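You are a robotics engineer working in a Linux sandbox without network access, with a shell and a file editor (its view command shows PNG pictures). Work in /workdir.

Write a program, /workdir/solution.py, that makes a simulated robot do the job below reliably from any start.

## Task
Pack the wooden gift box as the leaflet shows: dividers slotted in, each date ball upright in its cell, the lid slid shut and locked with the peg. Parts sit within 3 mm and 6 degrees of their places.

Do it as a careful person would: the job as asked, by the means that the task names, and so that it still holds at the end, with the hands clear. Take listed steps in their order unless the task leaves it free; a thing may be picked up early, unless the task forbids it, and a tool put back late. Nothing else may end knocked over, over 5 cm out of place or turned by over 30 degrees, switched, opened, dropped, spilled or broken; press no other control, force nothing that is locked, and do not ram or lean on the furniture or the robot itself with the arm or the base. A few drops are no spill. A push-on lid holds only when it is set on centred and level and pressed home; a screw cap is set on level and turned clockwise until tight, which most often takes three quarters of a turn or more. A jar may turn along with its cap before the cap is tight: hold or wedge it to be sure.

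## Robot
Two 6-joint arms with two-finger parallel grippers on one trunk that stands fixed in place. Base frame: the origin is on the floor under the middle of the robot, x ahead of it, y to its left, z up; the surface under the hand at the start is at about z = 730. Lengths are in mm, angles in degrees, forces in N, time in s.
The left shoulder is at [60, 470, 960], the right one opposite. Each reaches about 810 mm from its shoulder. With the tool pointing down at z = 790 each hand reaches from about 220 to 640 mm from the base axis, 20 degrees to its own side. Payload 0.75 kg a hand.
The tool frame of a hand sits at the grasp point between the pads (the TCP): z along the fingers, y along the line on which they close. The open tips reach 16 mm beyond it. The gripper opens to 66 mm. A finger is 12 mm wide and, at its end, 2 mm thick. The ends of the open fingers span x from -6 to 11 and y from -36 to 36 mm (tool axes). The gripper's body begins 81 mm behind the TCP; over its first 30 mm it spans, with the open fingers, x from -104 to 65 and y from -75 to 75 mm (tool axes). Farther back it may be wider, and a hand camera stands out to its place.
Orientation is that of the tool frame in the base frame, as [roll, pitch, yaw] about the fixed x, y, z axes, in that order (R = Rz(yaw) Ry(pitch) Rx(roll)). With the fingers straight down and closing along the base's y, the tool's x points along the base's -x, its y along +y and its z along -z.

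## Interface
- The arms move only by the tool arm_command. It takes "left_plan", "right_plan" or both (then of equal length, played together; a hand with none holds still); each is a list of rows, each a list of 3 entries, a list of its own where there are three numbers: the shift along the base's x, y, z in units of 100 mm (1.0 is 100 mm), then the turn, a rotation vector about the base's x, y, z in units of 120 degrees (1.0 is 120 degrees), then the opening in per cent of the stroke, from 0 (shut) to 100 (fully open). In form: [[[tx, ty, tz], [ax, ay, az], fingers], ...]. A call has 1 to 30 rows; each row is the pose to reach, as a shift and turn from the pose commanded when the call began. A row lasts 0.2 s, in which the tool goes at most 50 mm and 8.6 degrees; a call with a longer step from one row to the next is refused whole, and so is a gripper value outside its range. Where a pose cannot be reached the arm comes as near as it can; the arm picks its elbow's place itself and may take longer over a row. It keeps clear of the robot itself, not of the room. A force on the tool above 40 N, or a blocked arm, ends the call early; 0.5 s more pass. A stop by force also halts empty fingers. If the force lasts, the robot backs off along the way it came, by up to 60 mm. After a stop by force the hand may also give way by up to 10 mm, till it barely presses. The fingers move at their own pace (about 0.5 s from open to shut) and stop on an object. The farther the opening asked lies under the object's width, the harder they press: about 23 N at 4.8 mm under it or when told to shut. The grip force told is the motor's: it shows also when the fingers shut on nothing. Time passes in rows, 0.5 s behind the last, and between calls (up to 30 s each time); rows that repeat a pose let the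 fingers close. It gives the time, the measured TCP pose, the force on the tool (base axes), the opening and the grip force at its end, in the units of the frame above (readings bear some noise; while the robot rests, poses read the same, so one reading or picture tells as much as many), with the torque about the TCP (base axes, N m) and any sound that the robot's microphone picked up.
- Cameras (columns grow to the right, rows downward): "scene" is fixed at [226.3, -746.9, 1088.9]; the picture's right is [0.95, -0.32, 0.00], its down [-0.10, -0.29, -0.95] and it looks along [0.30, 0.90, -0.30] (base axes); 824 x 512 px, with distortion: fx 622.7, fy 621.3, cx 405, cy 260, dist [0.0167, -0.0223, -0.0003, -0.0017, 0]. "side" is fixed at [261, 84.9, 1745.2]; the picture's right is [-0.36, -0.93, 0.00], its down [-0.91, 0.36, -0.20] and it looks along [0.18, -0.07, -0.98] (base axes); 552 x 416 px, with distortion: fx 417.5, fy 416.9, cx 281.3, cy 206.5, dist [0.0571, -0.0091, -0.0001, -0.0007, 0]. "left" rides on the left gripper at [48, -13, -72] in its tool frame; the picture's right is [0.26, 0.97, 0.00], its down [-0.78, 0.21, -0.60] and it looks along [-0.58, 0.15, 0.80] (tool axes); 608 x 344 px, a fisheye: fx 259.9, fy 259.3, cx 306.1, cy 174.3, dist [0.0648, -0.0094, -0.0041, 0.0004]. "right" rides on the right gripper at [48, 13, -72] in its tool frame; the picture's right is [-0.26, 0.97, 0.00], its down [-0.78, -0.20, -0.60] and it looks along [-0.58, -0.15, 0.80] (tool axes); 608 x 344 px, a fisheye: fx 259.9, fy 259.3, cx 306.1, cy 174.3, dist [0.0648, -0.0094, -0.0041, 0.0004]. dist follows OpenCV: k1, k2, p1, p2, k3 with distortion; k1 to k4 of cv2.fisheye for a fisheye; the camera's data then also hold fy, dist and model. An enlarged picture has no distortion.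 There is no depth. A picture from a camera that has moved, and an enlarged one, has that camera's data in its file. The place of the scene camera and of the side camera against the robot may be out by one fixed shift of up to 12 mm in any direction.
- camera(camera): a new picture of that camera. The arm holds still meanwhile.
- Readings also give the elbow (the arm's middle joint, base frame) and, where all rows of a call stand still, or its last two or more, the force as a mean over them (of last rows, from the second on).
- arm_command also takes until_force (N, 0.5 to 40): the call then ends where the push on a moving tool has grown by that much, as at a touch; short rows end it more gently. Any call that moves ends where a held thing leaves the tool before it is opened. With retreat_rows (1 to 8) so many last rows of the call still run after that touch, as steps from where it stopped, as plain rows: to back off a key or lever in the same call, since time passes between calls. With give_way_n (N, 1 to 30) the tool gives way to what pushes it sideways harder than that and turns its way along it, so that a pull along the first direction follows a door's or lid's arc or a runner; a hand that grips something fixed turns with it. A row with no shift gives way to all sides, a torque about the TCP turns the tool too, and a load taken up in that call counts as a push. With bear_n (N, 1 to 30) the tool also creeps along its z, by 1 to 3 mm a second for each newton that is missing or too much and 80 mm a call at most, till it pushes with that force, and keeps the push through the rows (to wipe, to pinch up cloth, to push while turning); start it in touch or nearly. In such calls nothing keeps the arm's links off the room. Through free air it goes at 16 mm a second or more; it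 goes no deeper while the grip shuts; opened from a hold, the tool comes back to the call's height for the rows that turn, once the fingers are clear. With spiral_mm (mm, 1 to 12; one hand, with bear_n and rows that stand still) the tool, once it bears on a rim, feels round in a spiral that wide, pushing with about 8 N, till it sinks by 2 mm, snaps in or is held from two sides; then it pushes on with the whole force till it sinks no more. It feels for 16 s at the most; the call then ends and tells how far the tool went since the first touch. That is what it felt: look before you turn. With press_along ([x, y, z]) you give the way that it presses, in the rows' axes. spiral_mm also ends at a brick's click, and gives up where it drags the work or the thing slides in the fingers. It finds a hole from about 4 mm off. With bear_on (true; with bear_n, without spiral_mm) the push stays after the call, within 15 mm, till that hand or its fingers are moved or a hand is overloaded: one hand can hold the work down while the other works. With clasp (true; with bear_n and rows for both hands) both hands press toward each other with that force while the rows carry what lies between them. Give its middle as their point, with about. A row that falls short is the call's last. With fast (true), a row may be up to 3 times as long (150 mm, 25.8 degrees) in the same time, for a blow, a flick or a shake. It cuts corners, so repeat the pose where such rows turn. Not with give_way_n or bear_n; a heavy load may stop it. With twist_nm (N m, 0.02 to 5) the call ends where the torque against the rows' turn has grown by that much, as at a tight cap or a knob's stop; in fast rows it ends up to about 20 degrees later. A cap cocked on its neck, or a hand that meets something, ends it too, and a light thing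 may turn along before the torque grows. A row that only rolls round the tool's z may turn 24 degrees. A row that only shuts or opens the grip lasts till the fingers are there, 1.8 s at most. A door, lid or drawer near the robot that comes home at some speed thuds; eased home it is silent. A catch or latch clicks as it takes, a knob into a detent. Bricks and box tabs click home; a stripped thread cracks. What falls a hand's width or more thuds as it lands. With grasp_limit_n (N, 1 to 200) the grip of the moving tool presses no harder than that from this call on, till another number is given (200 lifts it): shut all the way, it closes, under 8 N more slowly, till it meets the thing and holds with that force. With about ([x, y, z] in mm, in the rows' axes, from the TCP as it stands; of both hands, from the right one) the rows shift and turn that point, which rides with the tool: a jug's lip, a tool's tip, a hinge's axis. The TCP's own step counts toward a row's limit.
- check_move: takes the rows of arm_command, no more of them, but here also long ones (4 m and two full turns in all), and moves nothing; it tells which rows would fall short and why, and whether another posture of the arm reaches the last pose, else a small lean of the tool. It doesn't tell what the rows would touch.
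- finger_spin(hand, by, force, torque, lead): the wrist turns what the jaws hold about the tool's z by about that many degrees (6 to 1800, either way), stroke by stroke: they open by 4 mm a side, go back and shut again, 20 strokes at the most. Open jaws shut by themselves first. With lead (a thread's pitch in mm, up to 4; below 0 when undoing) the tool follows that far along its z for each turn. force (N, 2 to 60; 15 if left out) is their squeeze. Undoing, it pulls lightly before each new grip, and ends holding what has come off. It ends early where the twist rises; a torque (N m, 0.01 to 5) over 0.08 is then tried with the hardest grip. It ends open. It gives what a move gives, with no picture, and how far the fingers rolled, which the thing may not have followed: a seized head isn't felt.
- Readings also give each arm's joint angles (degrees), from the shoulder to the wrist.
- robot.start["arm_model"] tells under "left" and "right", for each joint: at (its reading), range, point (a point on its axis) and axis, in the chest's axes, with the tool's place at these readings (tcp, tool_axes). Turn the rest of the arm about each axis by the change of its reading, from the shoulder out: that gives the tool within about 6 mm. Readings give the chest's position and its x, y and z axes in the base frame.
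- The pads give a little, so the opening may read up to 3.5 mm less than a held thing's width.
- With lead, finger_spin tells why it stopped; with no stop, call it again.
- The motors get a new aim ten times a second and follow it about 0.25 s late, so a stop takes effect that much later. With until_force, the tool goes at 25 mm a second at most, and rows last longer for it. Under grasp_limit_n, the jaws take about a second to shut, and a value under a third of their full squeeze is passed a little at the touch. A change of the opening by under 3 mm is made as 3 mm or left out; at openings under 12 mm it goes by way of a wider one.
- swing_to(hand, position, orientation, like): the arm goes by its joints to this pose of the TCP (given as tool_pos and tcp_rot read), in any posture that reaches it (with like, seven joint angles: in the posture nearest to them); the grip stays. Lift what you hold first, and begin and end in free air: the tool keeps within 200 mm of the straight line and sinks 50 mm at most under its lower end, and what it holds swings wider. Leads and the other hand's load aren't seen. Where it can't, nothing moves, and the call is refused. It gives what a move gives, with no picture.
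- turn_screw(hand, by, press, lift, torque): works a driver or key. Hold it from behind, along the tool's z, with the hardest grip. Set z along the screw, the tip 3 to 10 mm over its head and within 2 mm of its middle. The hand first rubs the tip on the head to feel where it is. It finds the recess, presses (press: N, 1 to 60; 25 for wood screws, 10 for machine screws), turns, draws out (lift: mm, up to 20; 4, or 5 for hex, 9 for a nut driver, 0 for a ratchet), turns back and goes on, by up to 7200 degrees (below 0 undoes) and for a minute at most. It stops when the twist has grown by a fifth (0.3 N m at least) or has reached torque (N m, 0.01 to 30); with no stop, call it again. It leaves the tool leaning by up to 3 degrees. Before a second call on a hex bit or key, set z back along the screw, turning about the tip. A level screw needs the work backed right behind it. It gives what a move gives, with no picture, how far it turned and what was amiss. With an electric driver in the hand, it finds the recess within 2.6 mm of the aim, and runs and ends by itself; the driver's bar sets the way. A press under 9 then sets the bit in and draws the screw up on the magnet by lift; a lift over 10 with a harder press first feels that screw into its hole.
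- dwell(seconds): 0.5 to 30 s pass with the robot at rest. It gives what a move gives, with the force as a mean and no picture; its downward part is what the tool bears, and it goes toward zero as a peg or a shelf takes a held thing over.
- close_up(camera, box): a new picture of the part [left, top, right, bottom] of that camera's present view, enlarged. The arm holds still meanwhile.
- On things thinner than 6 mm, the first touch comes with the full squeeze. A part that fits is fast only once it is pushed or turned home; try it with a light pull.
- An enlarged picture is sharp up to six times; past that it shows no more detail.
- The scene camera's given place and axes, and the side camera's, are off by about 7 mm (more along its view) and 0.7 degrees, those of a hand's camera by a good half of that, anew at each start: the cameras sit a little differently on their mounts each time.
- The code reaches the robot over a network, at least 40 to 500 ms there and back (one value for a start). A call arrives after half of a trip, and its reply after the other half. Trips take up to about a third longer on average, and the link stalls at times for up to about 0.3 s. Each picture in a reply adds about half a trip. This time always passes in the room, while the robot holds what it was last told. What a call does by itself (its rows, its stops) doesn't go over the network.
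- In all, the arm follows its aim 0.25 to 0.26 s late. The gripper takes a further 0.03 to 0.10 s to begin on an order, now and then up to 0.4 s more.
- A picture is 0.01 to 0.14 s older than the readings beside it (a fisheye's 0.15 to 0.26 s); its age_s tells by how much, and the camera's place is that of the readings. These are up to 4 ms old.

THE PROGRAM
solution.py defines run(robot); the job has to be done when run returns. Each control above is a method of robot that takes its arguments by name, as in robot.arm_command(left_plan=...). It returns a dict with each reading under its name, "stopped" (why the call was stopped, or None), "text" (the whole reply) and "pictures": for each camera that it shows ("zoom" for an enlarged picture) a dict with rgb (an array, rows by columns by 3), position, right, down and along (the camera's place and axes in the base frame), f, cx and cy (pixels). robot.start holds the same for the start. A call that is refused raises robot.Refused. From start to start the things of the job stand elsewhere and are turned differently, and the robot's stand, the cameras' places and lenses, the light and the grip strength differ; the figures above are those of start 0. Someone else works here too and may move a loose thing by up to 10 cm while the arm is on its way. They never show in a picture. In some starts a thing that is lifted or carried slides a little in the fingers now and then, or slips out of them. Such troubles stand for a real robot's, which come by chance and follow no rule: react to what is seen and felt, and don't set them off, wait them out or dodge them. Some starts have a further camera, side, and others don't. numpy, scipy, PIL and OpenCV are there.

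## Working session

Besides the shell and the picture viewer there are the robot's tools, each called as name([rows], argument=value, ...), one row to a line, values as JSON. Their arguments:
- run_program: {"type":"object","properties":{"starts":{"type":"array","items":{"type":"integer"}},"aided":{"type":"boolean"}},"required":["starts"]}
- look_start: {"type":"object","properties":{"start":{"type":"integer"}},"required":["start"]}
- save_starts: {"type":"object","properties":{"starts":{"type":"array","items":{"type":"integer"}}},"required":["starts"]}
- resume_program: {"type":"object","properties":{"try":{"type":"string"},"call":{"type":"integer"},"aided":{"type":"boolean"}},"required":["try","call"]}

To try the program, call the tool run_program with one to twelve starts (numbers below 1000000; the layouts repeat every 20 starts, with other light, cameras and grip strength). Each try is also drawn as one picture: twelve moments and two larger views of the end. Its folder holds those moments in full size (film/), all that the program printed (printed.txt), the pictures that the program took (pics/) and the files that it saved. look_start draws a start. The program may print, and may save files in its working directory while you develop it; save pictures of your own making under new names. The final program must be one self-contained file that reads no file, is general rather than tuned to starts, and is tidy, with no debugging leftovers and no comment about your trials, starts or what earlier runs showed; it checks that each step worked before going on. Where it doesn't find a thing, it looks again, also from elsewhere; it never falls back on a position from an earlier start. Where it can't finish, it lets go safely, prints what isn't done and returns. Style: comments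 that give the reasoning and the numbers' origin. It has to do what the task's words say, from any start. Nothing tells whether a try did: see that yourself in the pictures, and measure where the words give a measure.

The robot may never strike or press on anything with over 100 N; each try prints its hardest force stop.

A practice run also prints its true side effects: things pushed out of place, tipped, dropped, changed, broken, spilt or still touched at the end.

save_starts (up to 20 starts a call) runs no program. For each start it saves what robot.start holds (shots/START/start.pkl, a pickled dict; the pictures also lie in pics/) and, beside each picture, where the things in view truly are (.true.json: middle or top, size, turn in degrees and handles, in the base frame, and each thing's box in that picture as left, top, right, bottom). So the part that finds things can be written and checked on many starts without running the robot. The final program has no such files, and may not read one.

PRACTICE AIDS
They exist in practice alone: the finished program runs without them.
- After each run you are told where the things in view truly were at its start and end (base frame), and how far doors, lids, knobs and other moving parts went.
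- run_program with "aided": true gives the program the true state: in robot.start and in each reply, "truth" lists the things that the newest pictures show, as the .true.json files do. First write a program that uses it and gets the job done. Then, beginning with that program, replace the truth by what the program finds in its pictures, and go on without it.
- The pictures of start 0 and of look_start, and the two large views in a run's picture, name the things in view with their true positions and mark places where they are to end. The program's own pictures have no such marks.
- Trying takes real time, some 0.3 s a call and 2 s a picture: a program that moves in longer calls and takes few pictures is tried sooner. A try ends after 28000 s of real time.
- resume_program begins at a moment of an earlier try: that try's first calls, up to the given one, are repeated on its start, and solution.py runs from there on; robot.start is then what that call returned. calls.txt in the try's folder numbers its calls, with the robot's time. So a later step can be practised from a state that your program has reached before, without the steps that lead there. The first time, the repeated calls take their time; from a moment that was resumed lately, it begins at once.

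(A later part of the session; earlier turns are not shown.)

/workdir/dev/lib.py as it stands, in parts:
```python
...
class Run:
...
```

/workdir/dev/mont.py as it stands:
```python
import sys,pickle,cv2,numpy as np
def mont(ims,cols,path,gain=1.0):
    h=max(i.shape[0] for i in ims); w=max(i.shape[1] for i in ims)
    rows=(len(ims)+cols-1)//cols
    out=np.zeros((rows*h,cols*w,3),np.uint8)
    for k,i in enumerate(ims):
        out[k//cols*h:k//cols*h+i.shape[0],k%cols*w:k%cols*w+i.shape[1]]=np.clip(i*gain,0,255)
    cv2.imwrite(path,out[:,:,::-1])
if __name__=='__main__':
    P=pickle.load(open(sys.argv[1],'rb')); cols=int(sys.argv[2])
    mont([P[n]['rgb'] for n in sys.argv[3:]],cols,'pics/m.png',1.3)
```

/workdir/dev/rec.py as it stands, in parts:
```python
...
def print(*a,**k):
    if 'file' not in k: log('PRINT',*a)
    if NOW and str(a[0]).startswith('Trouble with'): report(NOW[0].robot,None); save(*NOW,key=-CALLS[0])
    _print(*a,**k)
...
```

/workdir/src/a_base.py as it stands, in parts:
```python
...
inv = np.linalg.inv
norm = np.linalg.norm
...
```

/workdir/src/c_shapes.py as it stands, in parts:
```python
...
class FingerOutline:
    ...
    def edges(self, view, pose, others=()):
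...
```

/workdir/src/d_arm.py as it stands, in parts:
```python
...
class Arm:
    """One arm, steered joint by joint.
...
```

```bash
cd /workdir && cat dev/rec.py dev/mk.sh dev/rs.sh dev/res.py dev/lib.py dev/v.py dev/ed.py; ls dev runs
```

```text
# ======== development harness
import pickle,base64,traceback,hashlib,sys,zlib,time as _time
np.set_printoptions(precision=1,suppress=True,linewidth=200)
REC=[]; MOVES=[]; CALLS=[0]; LOG=open('log.txt','w'); CLOCK=[0]; SHAPES={}
def log(*a): print(CALLS[0],*a,file=LOG); LOG.flush()
class Counted:
    def __init__(s,r): s.r=r; s.start=r.start; s.Refused=r.Refused
    def __getattr__(s,n):
        f=getattr(s.r,n)
        def g(**k):
            CALLS[0]+=1; r=f(**k); CLOCK[0]=r.get('clock',CLOCK[0])
            if r.get('stopped'): log('STOP',n,r['stopped'])
            t=r.get('text','')
            for l in t.split('\n'):
                if 'sound' in l.lower() or 'heard' in l.lower(): log('SOUND',l[:200])
            if 'truth' in r and r['truth']: TRUTH[:]=r['truth']
            return r
        return g
TRUTH=[]
def caller():
    f=sys._getframe(2); out=[]
    while f and len(out)<2:
        if f.f_code.co_name not in('locate','see_box','see_load','<listcomp>','<genexpr>','run','persist','exp'): out.append(f.f_code.co_name)
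        f=f.f_back
    return '<'.join(out)
def pack(sh): return SHAPES.setdefault(id(sh),(sh,(type(sh).__name__,sh.__dict__)))[1]
_fit=View.fit
def fit_(self,shape,prior,doubt,others=(),enough=0.75):
    f=_fit(self,shape,prior,doubt,others,enough); c=caller(); name=getattr(shape,'name','fingers')
    if not hasattr(self,'md5'): self.md5=hashlib.md5(np.ascontiguousarray(self.rgb)).hexdigest()
    REC.append(dict(call=CALLS[0],md5=self.md5,pose=self.pose,shape=pack(shape),prior=prior,doubt=doubt,fit=f.pose,share=f.share,count=f.count,others=[(pack(s),p) for s,p in others],hands=[(pack(s),p) for s,p in self.hands],by=c))
    log(f'#{len(REC)-1}',c,name.replace(' ','_'),'%.2f'%f.share,f.count,gap(inv(prior)@f.pose,np.eye(4)),'@',f.pose[:3,3]); return f
View.fit=fit_
_grip=Arm.grip
def grip_(self,opening,**k): _grip(self,opening,**k); log('grip',self.side,round(opening,1),'->',self.opening,self.reply[self.side+'_grasp_force'])
Arm.grip=grip_
_follow=Arm.follow
def follow_(self,path,free=True):
    want=self.chain.forward(path[-1]+self.offset)[0]; was=self.pose
    b0,p0,a0=self.bias.copy(),self.play.copy(),self.angles
    _follow(self,path,free); MOVES.append((self.side,a0,np.array(path[-3:]),b0,p0,self.angles,free,bool(self.load))); log('  move',self.side[0],caller(),want[:3,3],'by %.1f'%norm(gap(want,was)[:3]),'miss',gap(self.pose,want)[:3],'F',np.array(self.reply[self.side+'_contact_force']))
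Arm.follow=follow_
def small(v):
    return dict(rgb=np.zeros((v.height,v.width,3),np.uint8),f=v.focal[0],fy=v.focal[1],cx=v.centre[0]+.5*v.fisheye,cy=v.centre[1]+.5*v.fisheye,dist=v.dist,model='fisheye' if v.fisheye else '',position=v.pose[:3,3],right=v.pose[:3,0],down=v.pose[:3,1],along=v.pose[:3,2])
def save(job,index,key=None):
    st={k:v for k,v in job.__dict__.items() if k not in('left','right','arms','robot','box_shape','balls')}
    st['balls']={k:(s.own,p) for k,(s,p) in job.balls.items()}
    for A in job.arms:
        d={k:v for k,v in A.__dict__.items() if k not in('robot','chain','whole','reply')}; d['load']=A.load and pack(A.load); d['chain']=A.chain.__dict__; d['whole']=small(A.whole); d['reply']={k:v for k,v in A.reply.items() if k not in('pictures','text','truth')}; st[A.side]=d
    st['calls']=CALLS[0]; st['index']=index
    st['again']=key is not None
    STATES[key or index]=(CALLS[0],base64.b64encode(zlib.compress(pickle.dumps(st))).decode())
STATES={}
def unpack(p):
    cls=globals()[p[0]]; s=cls.__new__(cls); s.__dict__.update(p[1]); return s
NOW=[]
def restore(robot,txt):
    st=pickle.loads(zlib.decompress(base64.b64decode(txt))); job=Packer.__new__(Packer); CALLS[0]=st.pop('calls'); index=st.pop('index')
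    for side in ('left','right'):
        d=st.pop(side); A=Arm.__new__(Arm); A.__dict__.update(d); A.robot=robot; A.load=d['load'] and unpack(d['load']); A.chain=Chain.__new__(Chain); A.chain.__dict__.update(d['chain']); A.whole=View(d['whole']); setattr(job,side,A)
    job.__dict__.update(st); job.robot=robot; job.arms=(job.left,job.right); job.build([]); job.balls={k:(Ball(o),p) for k,(o,p) in job.balls.items()}
    return job,index
_print=print
def print(*a,**k):
    if 'file' not in k: log('PRINT',*a)
    if NOW and str(a[0]).startswith('Trouble with'): report(NOW[0].robot,None); save(*NOW,key=-CALLS[0])
    _print(*a,**k)
def run(robot):
    robot=Counted(robot); job,index=restore(robot,STATE) if 'STATE' in globals() else (Packer(robot),0)
    try:
        if 'exp' in globals(): return exp(robot,job)
        steps=job.steps()
        if job.__dict__.pop('again',0): job.recover()
        for k in range(index,min(len(steps),globals().get('UNTIL',99))):
            save(job,k); NOW[:]=job,k
            log('STEP',k,steps[k][0],'t=%d'%CLOCK[0])
            if not job.persist(*steps[k]):
                print('Not done from',k,steps[k][0]); job.let_go(); break
            if 16<=k<20: report(robot,False)
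            if k==0: log('CAL',job.left.offset,job.right.offset)
            if steps[k][0].endswith('ball') or 'balls' in steps[k][0]: log('BALLS',{c:(p[:2,3]-(53*c[0],59*c[1])).round(1).tolist() for c,(s,p) in job.balls.items()})
        else:
            if not any(a.load for a in job.arms): save(job,k+1)
    except Exception: traceback.print_exc(limit=-3,file=sys.stdout)
    finally:
        try: report(robot)
        except Exception: traceback.print_exc(limit=-1,file=sys.stdout)
        pickle.dump(dict(fits=REC,moves=MOVES,states=STATES),open('out.pkl','wb'))
def report(robot,end=True):
    if not robot.start.get('truth'): return
    T={}
    for cam in ('scene','left','right')[:3 if end else 1]:
        for t in robot.camera(camera=cam).get('truth') or []: T[t['name'],tuple(t['centre'])]=t
    T=list(T.values()); log('TRUTHS',[(t['name'],t['centre'],t['yaw'],t['tilt']) for t in T])
    if end is None: return
    b=[t for t in T if 'box' in t['name']][0]; yaw=(b['yaw']+45)%90-45; B=shift(*b['centre'][:2],730)@turn(z=yaw)@shift(y=-2.5); out=[]
    for t in T:
        p=put(inv(B),t['centre']); n=t['name']
        if 'ball' in n: r,c=round(p[0]/53),round(p[1]/59); e=p-(53*r,59*c,22); n=n[:4]+'%+d%+d'%(r,c)
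        elif 'long' in n: e=p-(np.sign(p[0])*26.5,0,18); n='long'
        elif 'short' in n: e=p-(0,np.sign(p[1])*29.5,18); n='short'
        elif 'lid' in n: e=p-(0,5.5,53); n='lid'
        elif 'peg' in n: e=p-(-53.3,98,54); n='peg'
        else: continue
        out.append('%s %.1f,%.1f,%.0f%s'%(n,*e,' T%d'%t['tilt'] if t['tilt'] else ''))
    log('RESULT box',b['centre'][:2],yaw,' | '.join(sorted(out)))
#!/bin/bash
# mk.sh [extra.py] -> solution.py = library + harness (+ extra)
cat /workdir/src/[a-y]_*.py /workdir/dev/rec.py "$@" > /workdir/solution.py
#!/bin/bash
# rs.sh run step [extra.py] -> solution.py resuming before that step
(cat /workdir/src/[a-y]_*.py /workdir/dev/rec.py; python3 -c "
import pickle,sys
c,t=pickle.load(open('/workdir/runs/$1/out.pkl','rb'))['states'][$2]; print('STATE=%r'%t); print('resume at call',c,file=sys.stderr)"; shift 2; [ -n "$1" ] && cat "$@") > /workdir/solution.py
import sys,glob,re,numpy as np
for d in sorted(glob.glob('/workdir/runs/%s_*'%sys.argv[1]),key=lambda d:int(d.split('start')[1])):
    L=open(d+'/log.txt').read().split('\n'); out=[]
    for l in L:
        if 'RESULT' in l:
            it=re.findall(r'(\w+[+-]?\d?[+-]?\d?) (-?[\d.]+),(-?[\d.]+),(-?\d+)( T\d+)?',l.split(']',1)[1])
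            e={n:np.hypot(float(x),float(y)) for n,x,y,z,t in it if n[-1].isdigit() and np.hypot(float(x),float(y))<30}
            if e: w=max(e,key=e.get); out.append('%s %.1f'%(w[4:],e[w]))
    B=[l for l in L if 'BALLS' in l]; m=''
    if B: b=eval(B[-1].split('BALLS')[1]); w=max(b,key=lambda k:np.hypot(*b[k])); m='own %s %.1f'%(w,np.hypot(*b[w]))
    print(d.split('_')[1],m,'| truth',' > '.join(out),'| centred',sum('centre_ball' in l and '#' in l and 'set_ball' not in l and 'look' not in l for l in L),'| stops',[l[:3]+l[-75:-45] for l in L if ' STOP' in l],'| sounds',sum('SOUND' in l for l in L))
import glob,pickle,sys,time,json,os,hashlib
sys.path.insert(0,'/workdir/dev')
for f in sorted(glob.glob('/workdir/src/[a-y]_*.py')): exec(compile(open(f).read(),f,'exec'))
from mont import mont
np.set_printoptions(precision=2,suppress=True,linewidth=200)
def pic(path):
    d=json.load(open(path.replace('.png','.json'))); d['rgb']=cv2.imread(path)[:,:,::-1].copy(); return View(d)
def unpack(p):
    cls=globals()[p[0]]; s=cls.__new__(cls); s.__dict__.update(p[1]); return s
class Run:
    def __init__(s,name):
        s.dir=glob.glob(f'/workdir/runs/{name}*')[0]; s.fits=pickle.load(open(s.dir+'/out.pkl','rb'))['fits']
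        idx=s.dir+'/index.json'
        if not os.path.exists(idx): json.dump({hashlib.md5(np.ascontiguousarray(cv2.imread(f)[:,:,::-1])).hexdigest():f for f in glob.glob(s.dir+'/pics/*.png')},open(idx,'w'))
        s.index=json.load(open(idx))
    def __getitem__(s,k):
        d=s.fits[k]; v=pic(s.index[d['md5']]); v.pose=d['pose']; v.hands=[(unpack(a),p) for a,p in d['hands']]
        v.shape=unpack(d['shape']); v.others=[(unpack(a),p) for a,p in d['others']]; v.prior=d['prior']; v.fitted=d['fit']; v.doubt=d['doubt']; v.by=d['by']; v.share=d['share']; v.call=d['call']
        return v
def show(v,items=None,w=400,gain=1.2,crop=None):
    im=np.clip(v.rgb*gain,0,255).astype(np.uint8); x0=y0=0
    if crop: x0,y0,x1,y1=[int(c*n) for c,n in zip(crop,(v.width,v.height)*2)]; im=im[y0:y1,x0:x1]
    scale=w/im.shape[1]; im=np.ascontiguousarray(cv2.resize(im,None,fx=scale,fy=scale,interpolation=cv2.INTER_CUBIC if scale>1 else cv2.INTER_AREA))
    b=inv(v.pose); oth=[(s,b@p) for s,p in getattr(v,'others',[])+v.hands]
    for shape,T in ([(v.shape,v.fitted)] if items is None else items):
        P,px,n,st=shape.edges(v,b@T,oth)
        if not len(P): continue
        off,found=edge_offsets(v,px,n,st,2)
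        for u,ok in zip((px-[x0,y0]+.5)*scale-.5,found&(abs(off)<1)):
            if 0<=u[0]<im.shape[1]-1 and 0<=u[1]<im.shape[0]-1: im[int(round(u[1])),int(round(u[0]))]=(0,255,255) if ok else (255,0,255)
    return im
def fitw(im,w): return cv2.resize(im,(w,int(im.shape[0]*w/im.shape[1])),interpolation=cv2.INTER_AREA)
from lib import *
w=int(sys.argv[1]); ims=[]
for n in sys.argv[3:]:
    if 'start' in n: R=Run(n); tag=n; continue
    v=R[int(n)]; im=show(v,w=w); cv2.putText(im,tag[9:]+'#'+n+' %.2f'%v.share,(4,14),0,.5,(255,255,255)); ims.append(im)
mont(ims,int(sys.argv[2]),'/workdir/pics/m.png'); print('drawn')
def sub(path, old, new):
    path='/workdir/'+path; s=open(path).read(); assert s.count(old)==1,(path,old,s.count(old)); open(path,'w').write(s.replace(old,new))
def between(path, a, b, new):
    path='/workdir/'+path; s=open(path).read(); i=s.index(a); j=s.index(b,i) if b else len(s); open(path,'w').write(s[:i]+new+s[j:])
dev:
a1.py
a10.py
a11.py
a12.py
a13.py
a14.py
a15.py
a16.py
a17.py
a18.py
a19.py
a2.py
a20.py
a21.py
a22.py
a23.py
a24.py
a3.py
a4.py
a5.py
a6.py
a7.py
a8.py
a9.py
boxfit.py
boxposes.pkl
cells.py
dims.py
e1.py
e2.py
e3.py
e4.py
e5.py
e6.py
e7.py
ed.py
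explib.py
fing.py
fing2.py
fing3.py
kin.py
lib.py
lidm.py
lidm2.py
lidposes.pkl
mk.sh
mont.py
rec.py
res.py
rs.sh
v.py
vis0.py

runs:
002_start0
003_start0
004_start9
005_start17
005_start9
006_start15
006_start3
007_start3
008_start3
009_start3
010_start3
011_start3
012_start3
013_start3
014_start3
015_start3
016_start3
017_start3
018_start3
018_start5
019_start0
019_start3
019_start5
019_start9
020_start5
021_start5
022_start0
023_start1
023_start10
023_start11
023_start12
023_start13
023_start2
023_start4
023_start6
023_start7
023_start8
```

```bash
cd /workdir && grep -n "PRINT\|STOP\|STEP" runs/023_start13/log.txt | cut -c1-230 | tail -12; awk '/PRINT/{c++} c==2' runs/023_start13/log.txt | cut -c1-170 | tail -24
```

```text
1:0 STEP 0 finding the box t=0
24:19 STEP 1 fetching the box t=41
35:29 STEP 2 a long divider t=62
84:63 PRINT Trouble with a long divider: the divider isn't home.
134:98 PRINT Trouble with a long divider: the long divider isn't seen where it should be.
175:129 PRINT Trouble with a long divider: row 1 steps farther than a row can; nothing moved.
206:159 PRINT Trouble with a long divider: row 1 steps farther than a row can; nothing moved.
236:189 PRINT Trouble with a long divider: row 1 steps farther than a row can; nothing moved.
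238:190 PRINT Not done from 2 a long divider
117 #73 measure<add_divider box 0.97 141 [ 0.3 -0.1 -0.1 -0.1 -0.1  0.1] @ [376.8  36.5 729.9]
117 #74 measure<add_divider long_divider 0.67 35 [-0.   0.1 -0.2 -0.1  0.1  0.2] @ [401.9  37.6 762.6]
117 #75 measure<add_divider long_divider 0.87 45 [-0.  -0.1 -0.5 -0.5  0.6  0.5] @ [402.2  37.6 762.3]
118   move l move<settle [404.6  33.8 788.6] by 1.5 miss [-1.5  0.7  3. ] F [-9.4 12.5  1. ]
119   move l move<settle [404.6  33.8 788.6] by 3.4 miss [-0.1  0.1 -0.7] F [-2.5  3.6 -1.8]
120 #76 measure<add_divider box 0.98 141 [-0.1  0.1  0.2 -0.1 -0.1  0. ] @ [376.6  36.6 730.2]
120 #77 measure<add_divider long_divider 0.83 43 [ 0. -0.  0. -0.  0.  0.] @ [403.1  37.3 761.8]
121   move l move<add_divider [403.6  33.7 787.9] by 0.9 miss [-0.5  0.5  0.2] F [-8.2  9.4 -1.4]
122 #78 measure<add_divider box 0.12 17 [ 1.8  0.1  1.7 -0.  -0.1 -1.6] @ [378.4  36.8 731.9]
122 #79 measure<add_divider box 0.98 146 [ 0.6  5.7  0.  -0.1 -0.3 -9.8] @ [377.1  42.4 730.2]
122 #80 measure<add_divider long_divider 0.83 43 [-0.   0.2 -0.   0.   0.1  0.3] @ [402.4  37.9 762. ]
123   move l settle<add_divider [403.   34.7 788.1] by 0.5 miss [0.2 0.4 0.3] F [-4.5  7.  -2.1]
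124 #81 measure<add_divider box 0.11 16 [ 2.2  1.1  1.4  0.  -0.2 -1.5] @ [379.4  43.2 731.6]
124 #82 measure<add_divider box 0.95 143 [  1.1   5.5  -0.1  -0.1  -0.2 -10. ] @ [379.   47.6 730.1]
124 #83 measure<add_divider long_divider 0.77 40 [-0.   0.2 -0.   0.   0.1  0.3] @ [403.1  38.9 762.3]
125   move l settle<add_divider [403.4  35.6 788.5] by 0.5 miss [ 0.5 -0.7  0. ] F [ 6.3 -9.6 -0.5]
126 #84 measure<add_divider box 0.11 17 [ 2.9 -0.8  1.   0.1 -0.1 -1.4] @ [381.5  45.9 731.1]
126 #85 measure<add_divider box 0.95 144 [ 1.7  4.   0.1 -0.1 -0.3 -8.4] @ [381.9  50.9 730.2]
126 #86 measure<add_divider long_divider 0.42 22 [-0.   0.6 -0.1 -0.   0.1  0.3] @ [404.2  38.7 762.3]
126 #87 measure<add_divider long_divider 0.85 44 [-0.   0.1  0.1  0.2  0.6  1.5] @ [404.6  38.6 762.5]
127   move l settle<add_divider [403.9  35.4 788.5] by 0.5 miss [-6.  -4.2  0.6] F [-11.8  15.2  -0.9]
128 #88 measure<add_divider box 0.07 10 [ 1.8  0.8  2.2  0.  -0.2 -0.9] @ [383.9  50.7 732.4]
128 #89 measure<add_divider box 0.84 127 [ -1.9  -0.    0.4  -0.1  -0.1 -11.9] @ [380.3  51.7 730.6]
128 #90 measure<add_divider long_divider 0.85 45 [ 0.2 -0.3  0.1  0.  -0.1 -0.3] @ [399.6  34.9 763.2]
```

```bash
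cd /workdir && awk '/STEP 5/{c=1} c' runs/023_start7/log.txt | cut -c1-175 | sed -n 8,50p
```

```text
147 #96 find_dividers<find short_divider 0.39 81 [-0.   1.7 -0.   0.3  0.   0.4] @ [471.3 296.2 740. ]
147 #97 find_dividers<find short_divider 0.41 86 [-1.5  0.1 -0.2  0.3 -0.   0. ] @ [471.6 299.6 739.8]
147 #98 find_dividers<find short_divider 0.83 116 [ 0.  -1.1 -0.  -0.   0.   0.4] @ [341.1 354.9 740. ]
147 #99 find_dividers<find short_divider 0.82 116 [ 0. -0. -0. -0.  0.  0.] @ [340.7 350.9 740. ]
148   move l move<take [340.4 347.9 811. ] by 149.3 miss [ 0.6 -2.2  1.2] F [-1.5  2.2 -3.7]
149 #100 take<take_divider short_divider 0.83 177 [-0.5  0.1  0.2  0.2  0.1 -0.1] @ [340.6 350.4 740.2]
150   move l move<take [340.4 347.4 766.2] by 46.0 miss [ 0.4 -0.  -0.2] F [-4.8  2.  -1.9]
151 #101 take<take_divider short_divider 0.74 64 [ 0.2 -0.3 -0.2 -0.1  0.   0. ] @ [340.9 350.6 740. ]
152 grip left 0 -> 2.4 28.0
153   move l move<rise [341.2 347.3 816.2] by 50.0 miss [ 2.2 -1.7  3.4] F [ 5.  -1.8  0.2]
154 #102 take_divider<add_divider short_divider 0.79 55 [-2.1 -0.6  0.2 -0.1 -0.1 -0. ] @ [343.8 346.6 793.6]
155   move l move<rise [343.4 345.6 839.6] by 20.0 miss [ 0.9 -0.7  0.8] F [ 2.9 -0.5  1.5]
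156   move l move<carry [378.9  61.2 822.3] by 286.4 miss [-1.2 -0.3 -4.2] F [ 4.4 -5.4  0.2]
157 #103 measure<add_divider box 0.93 426 [ 0.  -0.4  0.4  0.3 -0.1 -0.1] @ [378.4  31.  730.7]
157 #104 measure<add_divider short_divider 0.70 49 [-0.4  0.   0.   0.  -0.  -0. ] @ [376.9  60.8 792.1]
157 #105 measure<add_divider short_divider 0.73 51 [-4.7  0.1  0.1  0.   0.  -0.1] @ [381.2  61.9 792.2]
158   move l move<carry [378.6  60.3 790.9] by 27.2 miss [-0.9 -0.4  1.7] F [-3.8  5.4  2.7]
159   move l move<settle [378.6  60.3 789.4] by 3.4 miss [-0.4 -1.   3.1] F [-1.5  0.2  7.1]
160   move l move<settle [378.6  60.3 789.4] by 3.3 miss [-0.1 -1.9  3. ] F [-3.6  3.6  7. ]
161   move l move<settle [378.6  60.3 789.4] by 3.6 miss [-0.1 -1.8  3. ] F [-7.   7.7  6.5]
162   move l move<settle [378.6  60.3 789.4] by 3.5 miss [-0.1 -1.9  3. ] F [ 0.1 -1.3  7.8]
163   move l move<settle [378.6  60.3 789.4] by 3.6 miss [-0.2 -1.9  2.9] F [-6.9  7.7  9.5]
164 #106 measure<add_divider box 0.86 279 [ 0.4 -0.8  0.2 -0.   0.4 -0. ] @ [378.8  30.1 730.9]
164 #107 measure<add_divider short_divider 0.27 18 [-0.   0.5 -0.3 -0.1  0.2  0.2] @ [378.   57.8 766. ]
164 #108 measure<add_divider short_divider 0.57 39 [-7.1 -0.2 -0.4 -0.7  1.3  1.3] @ [384.6  60.4 766. ]
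165   move l move<settle [373.2  58.3 789.9] by 5.8 miss [4.5 1.2 2.1] F [-4.6  6.1  8. ]
166   move l move<settle [373.2  58.3 789.9] by 5.1 miss [4.5 0.8 1.9] F [ 4.7 -5.5 12.4]
167 #109 measure<add_divider box 0.83 278 [ 0.   0.3 -0.2  0.4 -0.3 -0.1] @ [378.8  30.4 730.7]
167 #110 measure<add_divider short_divider 0.48 33 [-1.8  0.1  0.  -0.   0.1  0.2] @ [385.   60.9 765.4]
167 #111 measure<add_divider short_divider 0.65 45 [-5.1 -0.4 -0.  -0.3  0.9  0.7] @ [388.   62.2 765.3]
168   move l move<settle [368.   56.8 790. ] by 10.1 miss [5.5 2.2 1.1] F [ 3.8 -2.2  7.8]
169   move l settle<add_divider [368.1  56.8 791.2] by 5.9 miss [ 0.6  1.8 -1.1] F [ 1.8 -0.4  6.8]
170 #112 measure<add_divider box 0.74 261 [-0.4 -0.1  0.2  0.4 -0.2  0.1] @ [378.4  30.3 731. ]
170 #113 measure<add_divider short_divider 0.67 43 [-0.5 -0.1  0.  -0.   0.1 -0. ] @ [379.1  62.  763.5]
170 #114 measure<add_divider short_divider 0.75 46 [-5.8 -0.2  0.3 -0.1  0.4  0.1] @ [384.1  63.5 763.8]
171   move l settle<add_divider [367.3  56.4 790.1] by 2.6 miss [ 1.2  1.5 -0.4] F [ 8.1 -8.1  9.8]
172   move l settle<add_divider [367.3  56.4 789.7] by 1.9 miss [ 0.9  1.4 -0. ] F [-1.3  3.  10.2]
173   move l move<add_divider [367.5  60.9 789.7] by 3.2 miss [-3.8 -0.6 -3.6] F [ 2.9 -2.5  3.7]
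174 #115 measure<add_divider box 0.90 338 [ 0.4  0.  -0.2 -0.1  0.3 -0. ] @ [378.8  30.3 730.8]
174 #116 measure<add_divider short_divider 0.75 41 [-0.  -0.1 -0.1 -0.1  0.1 -0. ] @ [374.3  60.4 759.4]
175   move l move<settle [368.4  59.9 789.6] by 5.8 miss [-7.7  0.6 -9.2] F [-0.4 -0.4  1.1]
176 #117 measure<add_divider box 0.89 310 [-0.6  0.6 -0.   0.1 -0.1 -0.1] @ [378.2  30.9 730.8]
176 #118 measure<add_divider short_divider 0.60 37 [ 0.3  0.  -0.1 -0.1  0.1 -0. ] @ [370.3  60.7 753.4]
```

```bash
cd /workdir && sed -n '135,175p' runs/023_start13/log.txt | grep -v '#' | cut -c1-170 | grep -v TRUTHS| tail -22; sed -n '126,131p' runs/023_start13/calls.txt | cut -c1-250
```

```text
100   move l move<rise [403.7  33.1 865. ] by 80.0 miss [-2.5  1.6 -4.4] F [-4.4  5.9 -5. ]
101 grip right 66.0 -> 66.1 0.0
104   move r move<search [400. -82. 910.] by 179.9 miss [ 0.9 -1.7  1.4] F [3.2 2.9 1.2]
106 grip right 66.0 -> 66.1 0.0
109   move l move<carry [404.8  34.  820.5] by 333.3 miss [ 1.6 -1.9  1.7] F [-5.9  9.8 -0.4]
111   move l move<carry [404.1  34.  789.8] by 32.4 miss [-1.3 -0.8  1.6] F [-6.1  7.1 -2.3]
112   move l move<settle [404.1  34.  788.3] by 3.5 miss [-0.6 -1.   2.5] F [-1.1  1.8 -1. ]
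113   move l move<settle [404.1  34.  788.3] by 2.8 miss [1.5 0.1 1. ] F [ 1.2 -2.1  0.2]
114   move l settle<add_divider [404.1  34.  789.3] by 1.5 miss [0.3 0.5 0.2] F [-2.2  1.5 -0.7]
115   move l settle<add_divider [404.1  34.  789.5] by 0.6 miss [ 1.1 -0.  -1. ] F [  8.7 -11.2  -0.2]
116   move l settle<add_divider [404.1  34.  788.5] by 1.1 miss [-0.8  0.5 -0. ] F [-6.4  8.7 -2.6]
118   move l move<settle [404.6  33.8 788.6] by 1.5 miss [-1.5  0.7  3. ] F [-9.4 12.5  1. ]
119   move l move<settle [404.6  33.8 788.6] by 3.4 miss [-0.1  0.1 -0.7] F [-2.5  3.6 -1.8]
121   move l move<add_divider [403.6  33.7 787.9] by 0.9 miss [-0.5  0.5  0.2] F [-8.2  9.4 -1.4]
123   move l settle<add_divider [403.   34.7 788.1] by 0.5 miss [0.2 0.4 0.3] F [-4.5  7.  -2.1]
125   move l settle<add_divider [403.4  35.6 788.5] by 0.5 miss [ 0.5 -0.7  0. ] F [ 6.3 -9.6 -0.5]
127   move l settle<add_divider [403.9  35.4 788.5] by 0.5 miss [-6.  -4.2  0.6] F [-11.8  15.2  -0.9]
129 PRINT Trouble with a long divider: row 1 steps farther than a row can; nothing moved.
126 208.8 s close_up
127 211.0 s arm_command
128 211.3 s close_up
129 212.7 s camera
130 215.4 s arm_command
131 216.8 s arm_command
```

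```bash
cd /workdir && python3 dev/v.py 400 3 023_start7 102 104 105 && cp pics/m.png pics/m1.png
```

```text
drawn
```

View /workdir/pics/m1.png

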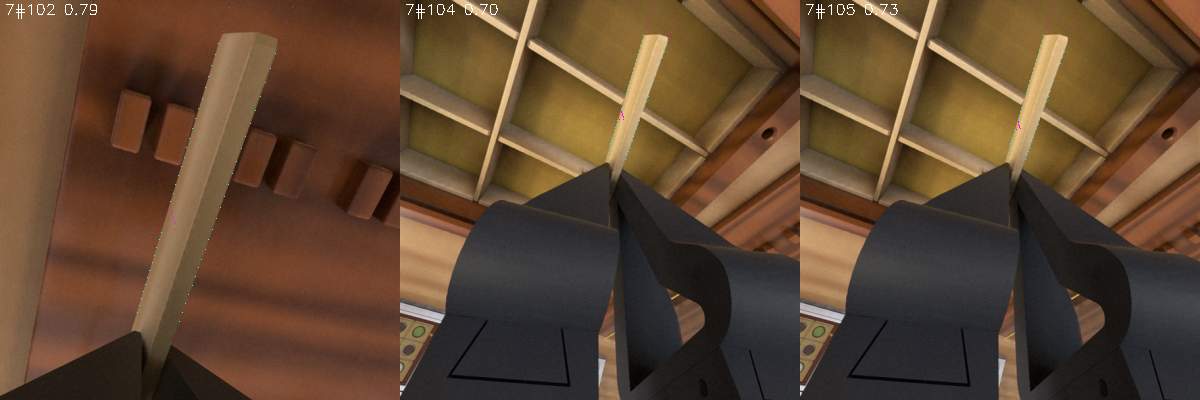

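```bash
cd /workdir && cat > dev/b1.py <<'E'
from lib import *
for s in (0,7,13):
    st=pickle.load(open(f'/workdir/shots/{s}/start.pkl','rb'))
    class R: start=st
    A=Arm(R,'left'); print(s,A.eye[:3].round(2).tolist(),A.whole.focal,A.whole.width,A.whole.height)
R=Run('023_start7')
for k in (102,104):
    v=R[k]; tool=v.hands[0][1]; print(k,(inv(tool)@v.fitted)[:3].round(2).tolist(), (inv(tool)@v.pose)[:3].round(2).tolist(),v.focal,v.centre,v.width)
    P,px,n,st=v.shape.edges(v,inv(v.pose)@v.fitted,[(s,inv(v.pose)@p) for s,p in v.others+v.hands]); print(P.min(0),P.max(0),len(P))
E
cd dev && python3 b1.py
```

```text
0 [[0.25, -0.78, -0.58, 48.51], [0.97, 0.2, 0.15, -13.67], [-0.0, -0.6, 0.8, -72.38]] [259.9 259.3] 608 344
7 [[0.26, -0.78, -0.58, 48.43], [0.97, 0.21, 0.15, -13.48], [0.0, -0.6, 0.8, -72.28]] [259.9 259.3] 608 344
13 [[0.26, -0.77, -0.58, 48.63], [0.97, 0.21, 0.15, -13.77], [0.0, -0.6, 0.8, -72.49]] [259.9 259.3] 608 344
102 [[1.0, -0.0, -0.0, 1.17], [-0.0, -1.0, -0.0, 0.05], [-0.0, 0.0, -1.0, 26.0]] [[0.25, -0.78, -0.57, 50.39], [0.97, 0.2, 0.15, -17.08], [-0.0, -0.59, 0.8, -73.26]] [797.5 797.5] [176.3 649.1] 608
[ 7.42 -1.5   0.  ] [57.21  1.5  24.  ] 70
104 [[1.0, -0.0, -0.0, 0.81], [-0.0, -1.0, 0.0, 0.02], [-0.0, -0.0, -1.0, 25.98]] [[0.25, -0.78, -0.57, 50.39], [0.97, 0.2, 0.15, -17.08], [-0.0, -0.59, 0.8, -73.26]] [341.7 341.7] [301.6 309.4] 608
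[ 7.42 -1.5   0.  ] [63.1  1.5 24. ] 71
```

```bash
cd /workdir && cat > dev/b2.py <<'E'
from lib import *
import re
rows=[]
for d in sorted(glob.glob('/workdir/runs/023_*')):
    s=int(d.split('start')[1]); T=json.load(open(glob.glob(f'/workdir/shots/{s}/pics/*scene*.true.json')[0]))
    T=T if isinstance(T,list) else T.get('things',T)
    F=pickle.load(open(d+'/out.pkl','rb'))['fits']
    for k,f in enumerate(F):
        n=f['shape'][1].get('name','')
        if 'ball' in n and (f['by'].startswith('find_round') or f['by'].startswith('take<')):
            c=[np.array(t['centre'][:2]) for t in T if n.split()[0] in t['name']]
            e=min(norm(x-f['fit'][:2,3]) for x in c)
            rows.append((f['by'][:5]+('h' if f['doubt'][0]==6 else ''),n.split()[0],e<12,f['share'],f['count'],s,k,f['fit'][:2,3].round()))
for by in sorted({r[0] for r in rows}):
  for n in ('coconut','pistachio','cocoa'):
    for ok in (True,False):
        x=np.array([r[3] for r in rows if r[:3]==(by,n,ok)])
        if len(x): print(by,n,ok,len(x),np.percentile(x,[0,10,50,90,100]))
print([r[1:] for r in rows if not r[2] and r[3]>0.5 and r[0]=='find_' and r[4]>20])
E
cd dev && python3 b2.py | cut -c1-1500; python3 - <<'E'
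import json,glob
T=json.load(open(glob.glob('/workdir/shots/0/pics/*scene*.true.json')[0]))
for t in (T if isinstance(T,list) else T['things']): print({k:v for k,v in t.items() if k in('name','centre','size','yaw','top')})
E
```

```text
find_ coconut True 28 [0.67 0.69 0.78 0.89 0.92]
find_ coconut False 118 [0.   0.08 0.18 0.27 0.93]
find_ pistachio True 42 [0.71 0.74 0.79 0.87 0.91]
find_ pistachio False 3 [0.19 0.2  0.21 0.22 0.22]
find_ cocoa True 40 [0.76 0.8  0.83 0.9  0.91]
find_ cocoa False 22 [0.   0.   0.   0.   0.95]
take< coconut True 23 [0.48 0.52 0.59 0.71 0.71]
take< coconut False 2 [0.07 0.13 0.35 0.57 0.62]
take< pistachio True 21 [0.69 0.7  0.76 0.8  0.82]
take< cocoa True 21 [0.   0.7  0.76 0.79 0.8 ]
take< cocoa False 1 [0.69 0.69 0.69 0.69 0.69]
take<h coconut True 21 [0.   0.68 0.76 0.81 0.85]
take<h coconut False 1 [0.84 0.84 0.84 0.84 0.84]
take<h pistachio True 21 [0.74 0.76 0.79 0.85 0.9 ]
take<h cocoa True 21 [0.   0.66 0.77 0.82 0.83]
take<h cocoa False 1 [0.7 0.7 0.7 0.7 0.7]
[('coconut', np.False_, np.float64(0.9264705882352942), 63, 11, 158, array([ 398., -199.])), ('cocoa', np.False_, np.float64(0.9504950495049505), 96, 2, 268, array([ 504., -246.])), ('coconut', np.False_, np.float64(0.5409836065573771), 33, 7, 228, array([ 686., -136.])), ('coconut', np.False_, np.float64(0.5081967213114754), 31, 7, 253, array([ 688., -136.]))]
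{'name': 'wooden gift box', 'centre': [487.0, 42.0, 757.0], 'size': [205.0, 182.0, 55.0], 'yaw': -94.0}
{'name': 'long divider', 'centre': [408.0, 293.0, 752.0], 'size': [181.0, 3.0, 24.0], 'yaw': -85.0}
{'name': 'short divider', 'centre': [344.0, 287.0, 752.0], 'size': [163.0, 3.0, 24.0], 'yaw': -85.0}
{'name': 'long divider', 'centre': [440.0, 296.0, 752.0], 'size': [181.0, 3.0, 24.0], 'yaw': -85.0}
{'name': 'short divider', 'centre': [376.0, 290.0, 752.0], 'size': [163.0, 3.0, 24.0], 'yaw': -85.0}
{'name': 'coconut date ball', 'centre': [420.0, -154.0, 756.0], 'size': [35.0, 35.0, 33.0], 'yaw': -88.0}
{'name': 'coconut date ball', 'centre': [423.0, -224.0, 756.0], 'size': [35.0, 35.0, 33.0], 'yaw': -88.0}
{'name': 'coconut date ball', 'centre': [425.0, -294.0, 756.0], 'size': [35.0, 35.0, 33.0], 'yaw': -88.0}
{'name': 'pistachio date ball', 'centre': [495.0, -151.0, 756.0], 'size': [35.0, 35.0, 33.0], 'yaw': -88.0}
{'name': 'pistachio date ball', 'centre': [498.0, -221.0, 756.0], 'size': [35.0, 35.0, 33.0], 'yaw': -88.0}
{'name': 'pistachio date ball', 'centre': [500.0, -291.0, 756.0], 'size': [35.0, 35.0, 33.0], 'yaw': -88.0}
{'name': 'cocoa date ball', 'centre': [570.0, -148.0, 756.0], 'size': [35.0, 35.0, 33.0], 'yaw': -88.0}
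{'name': 'cocoa date ball', 'centre': [573.0, -218.0, 756.0], 'size': [35.0, 35.0, 33.0], 'yaw': -88.0}
{'name': 'cocoa date ball', 'centre': [575.0, -288.0, 756.0], 'size': [35.0, 35.0, 33.0], 'yaw': -88.0}
{'name': 'sliding window lid', 'centre': [558.0, 308.0, 757.0], 'size': [199.0, 170.0, 14.0], 'yaw': -85.0}
{'name': 'brass peg', 'centre': [361.0, -311.0, 760.0], 'size': [14.0, 14.0, 40.0], 'yaw': -88.0}
```

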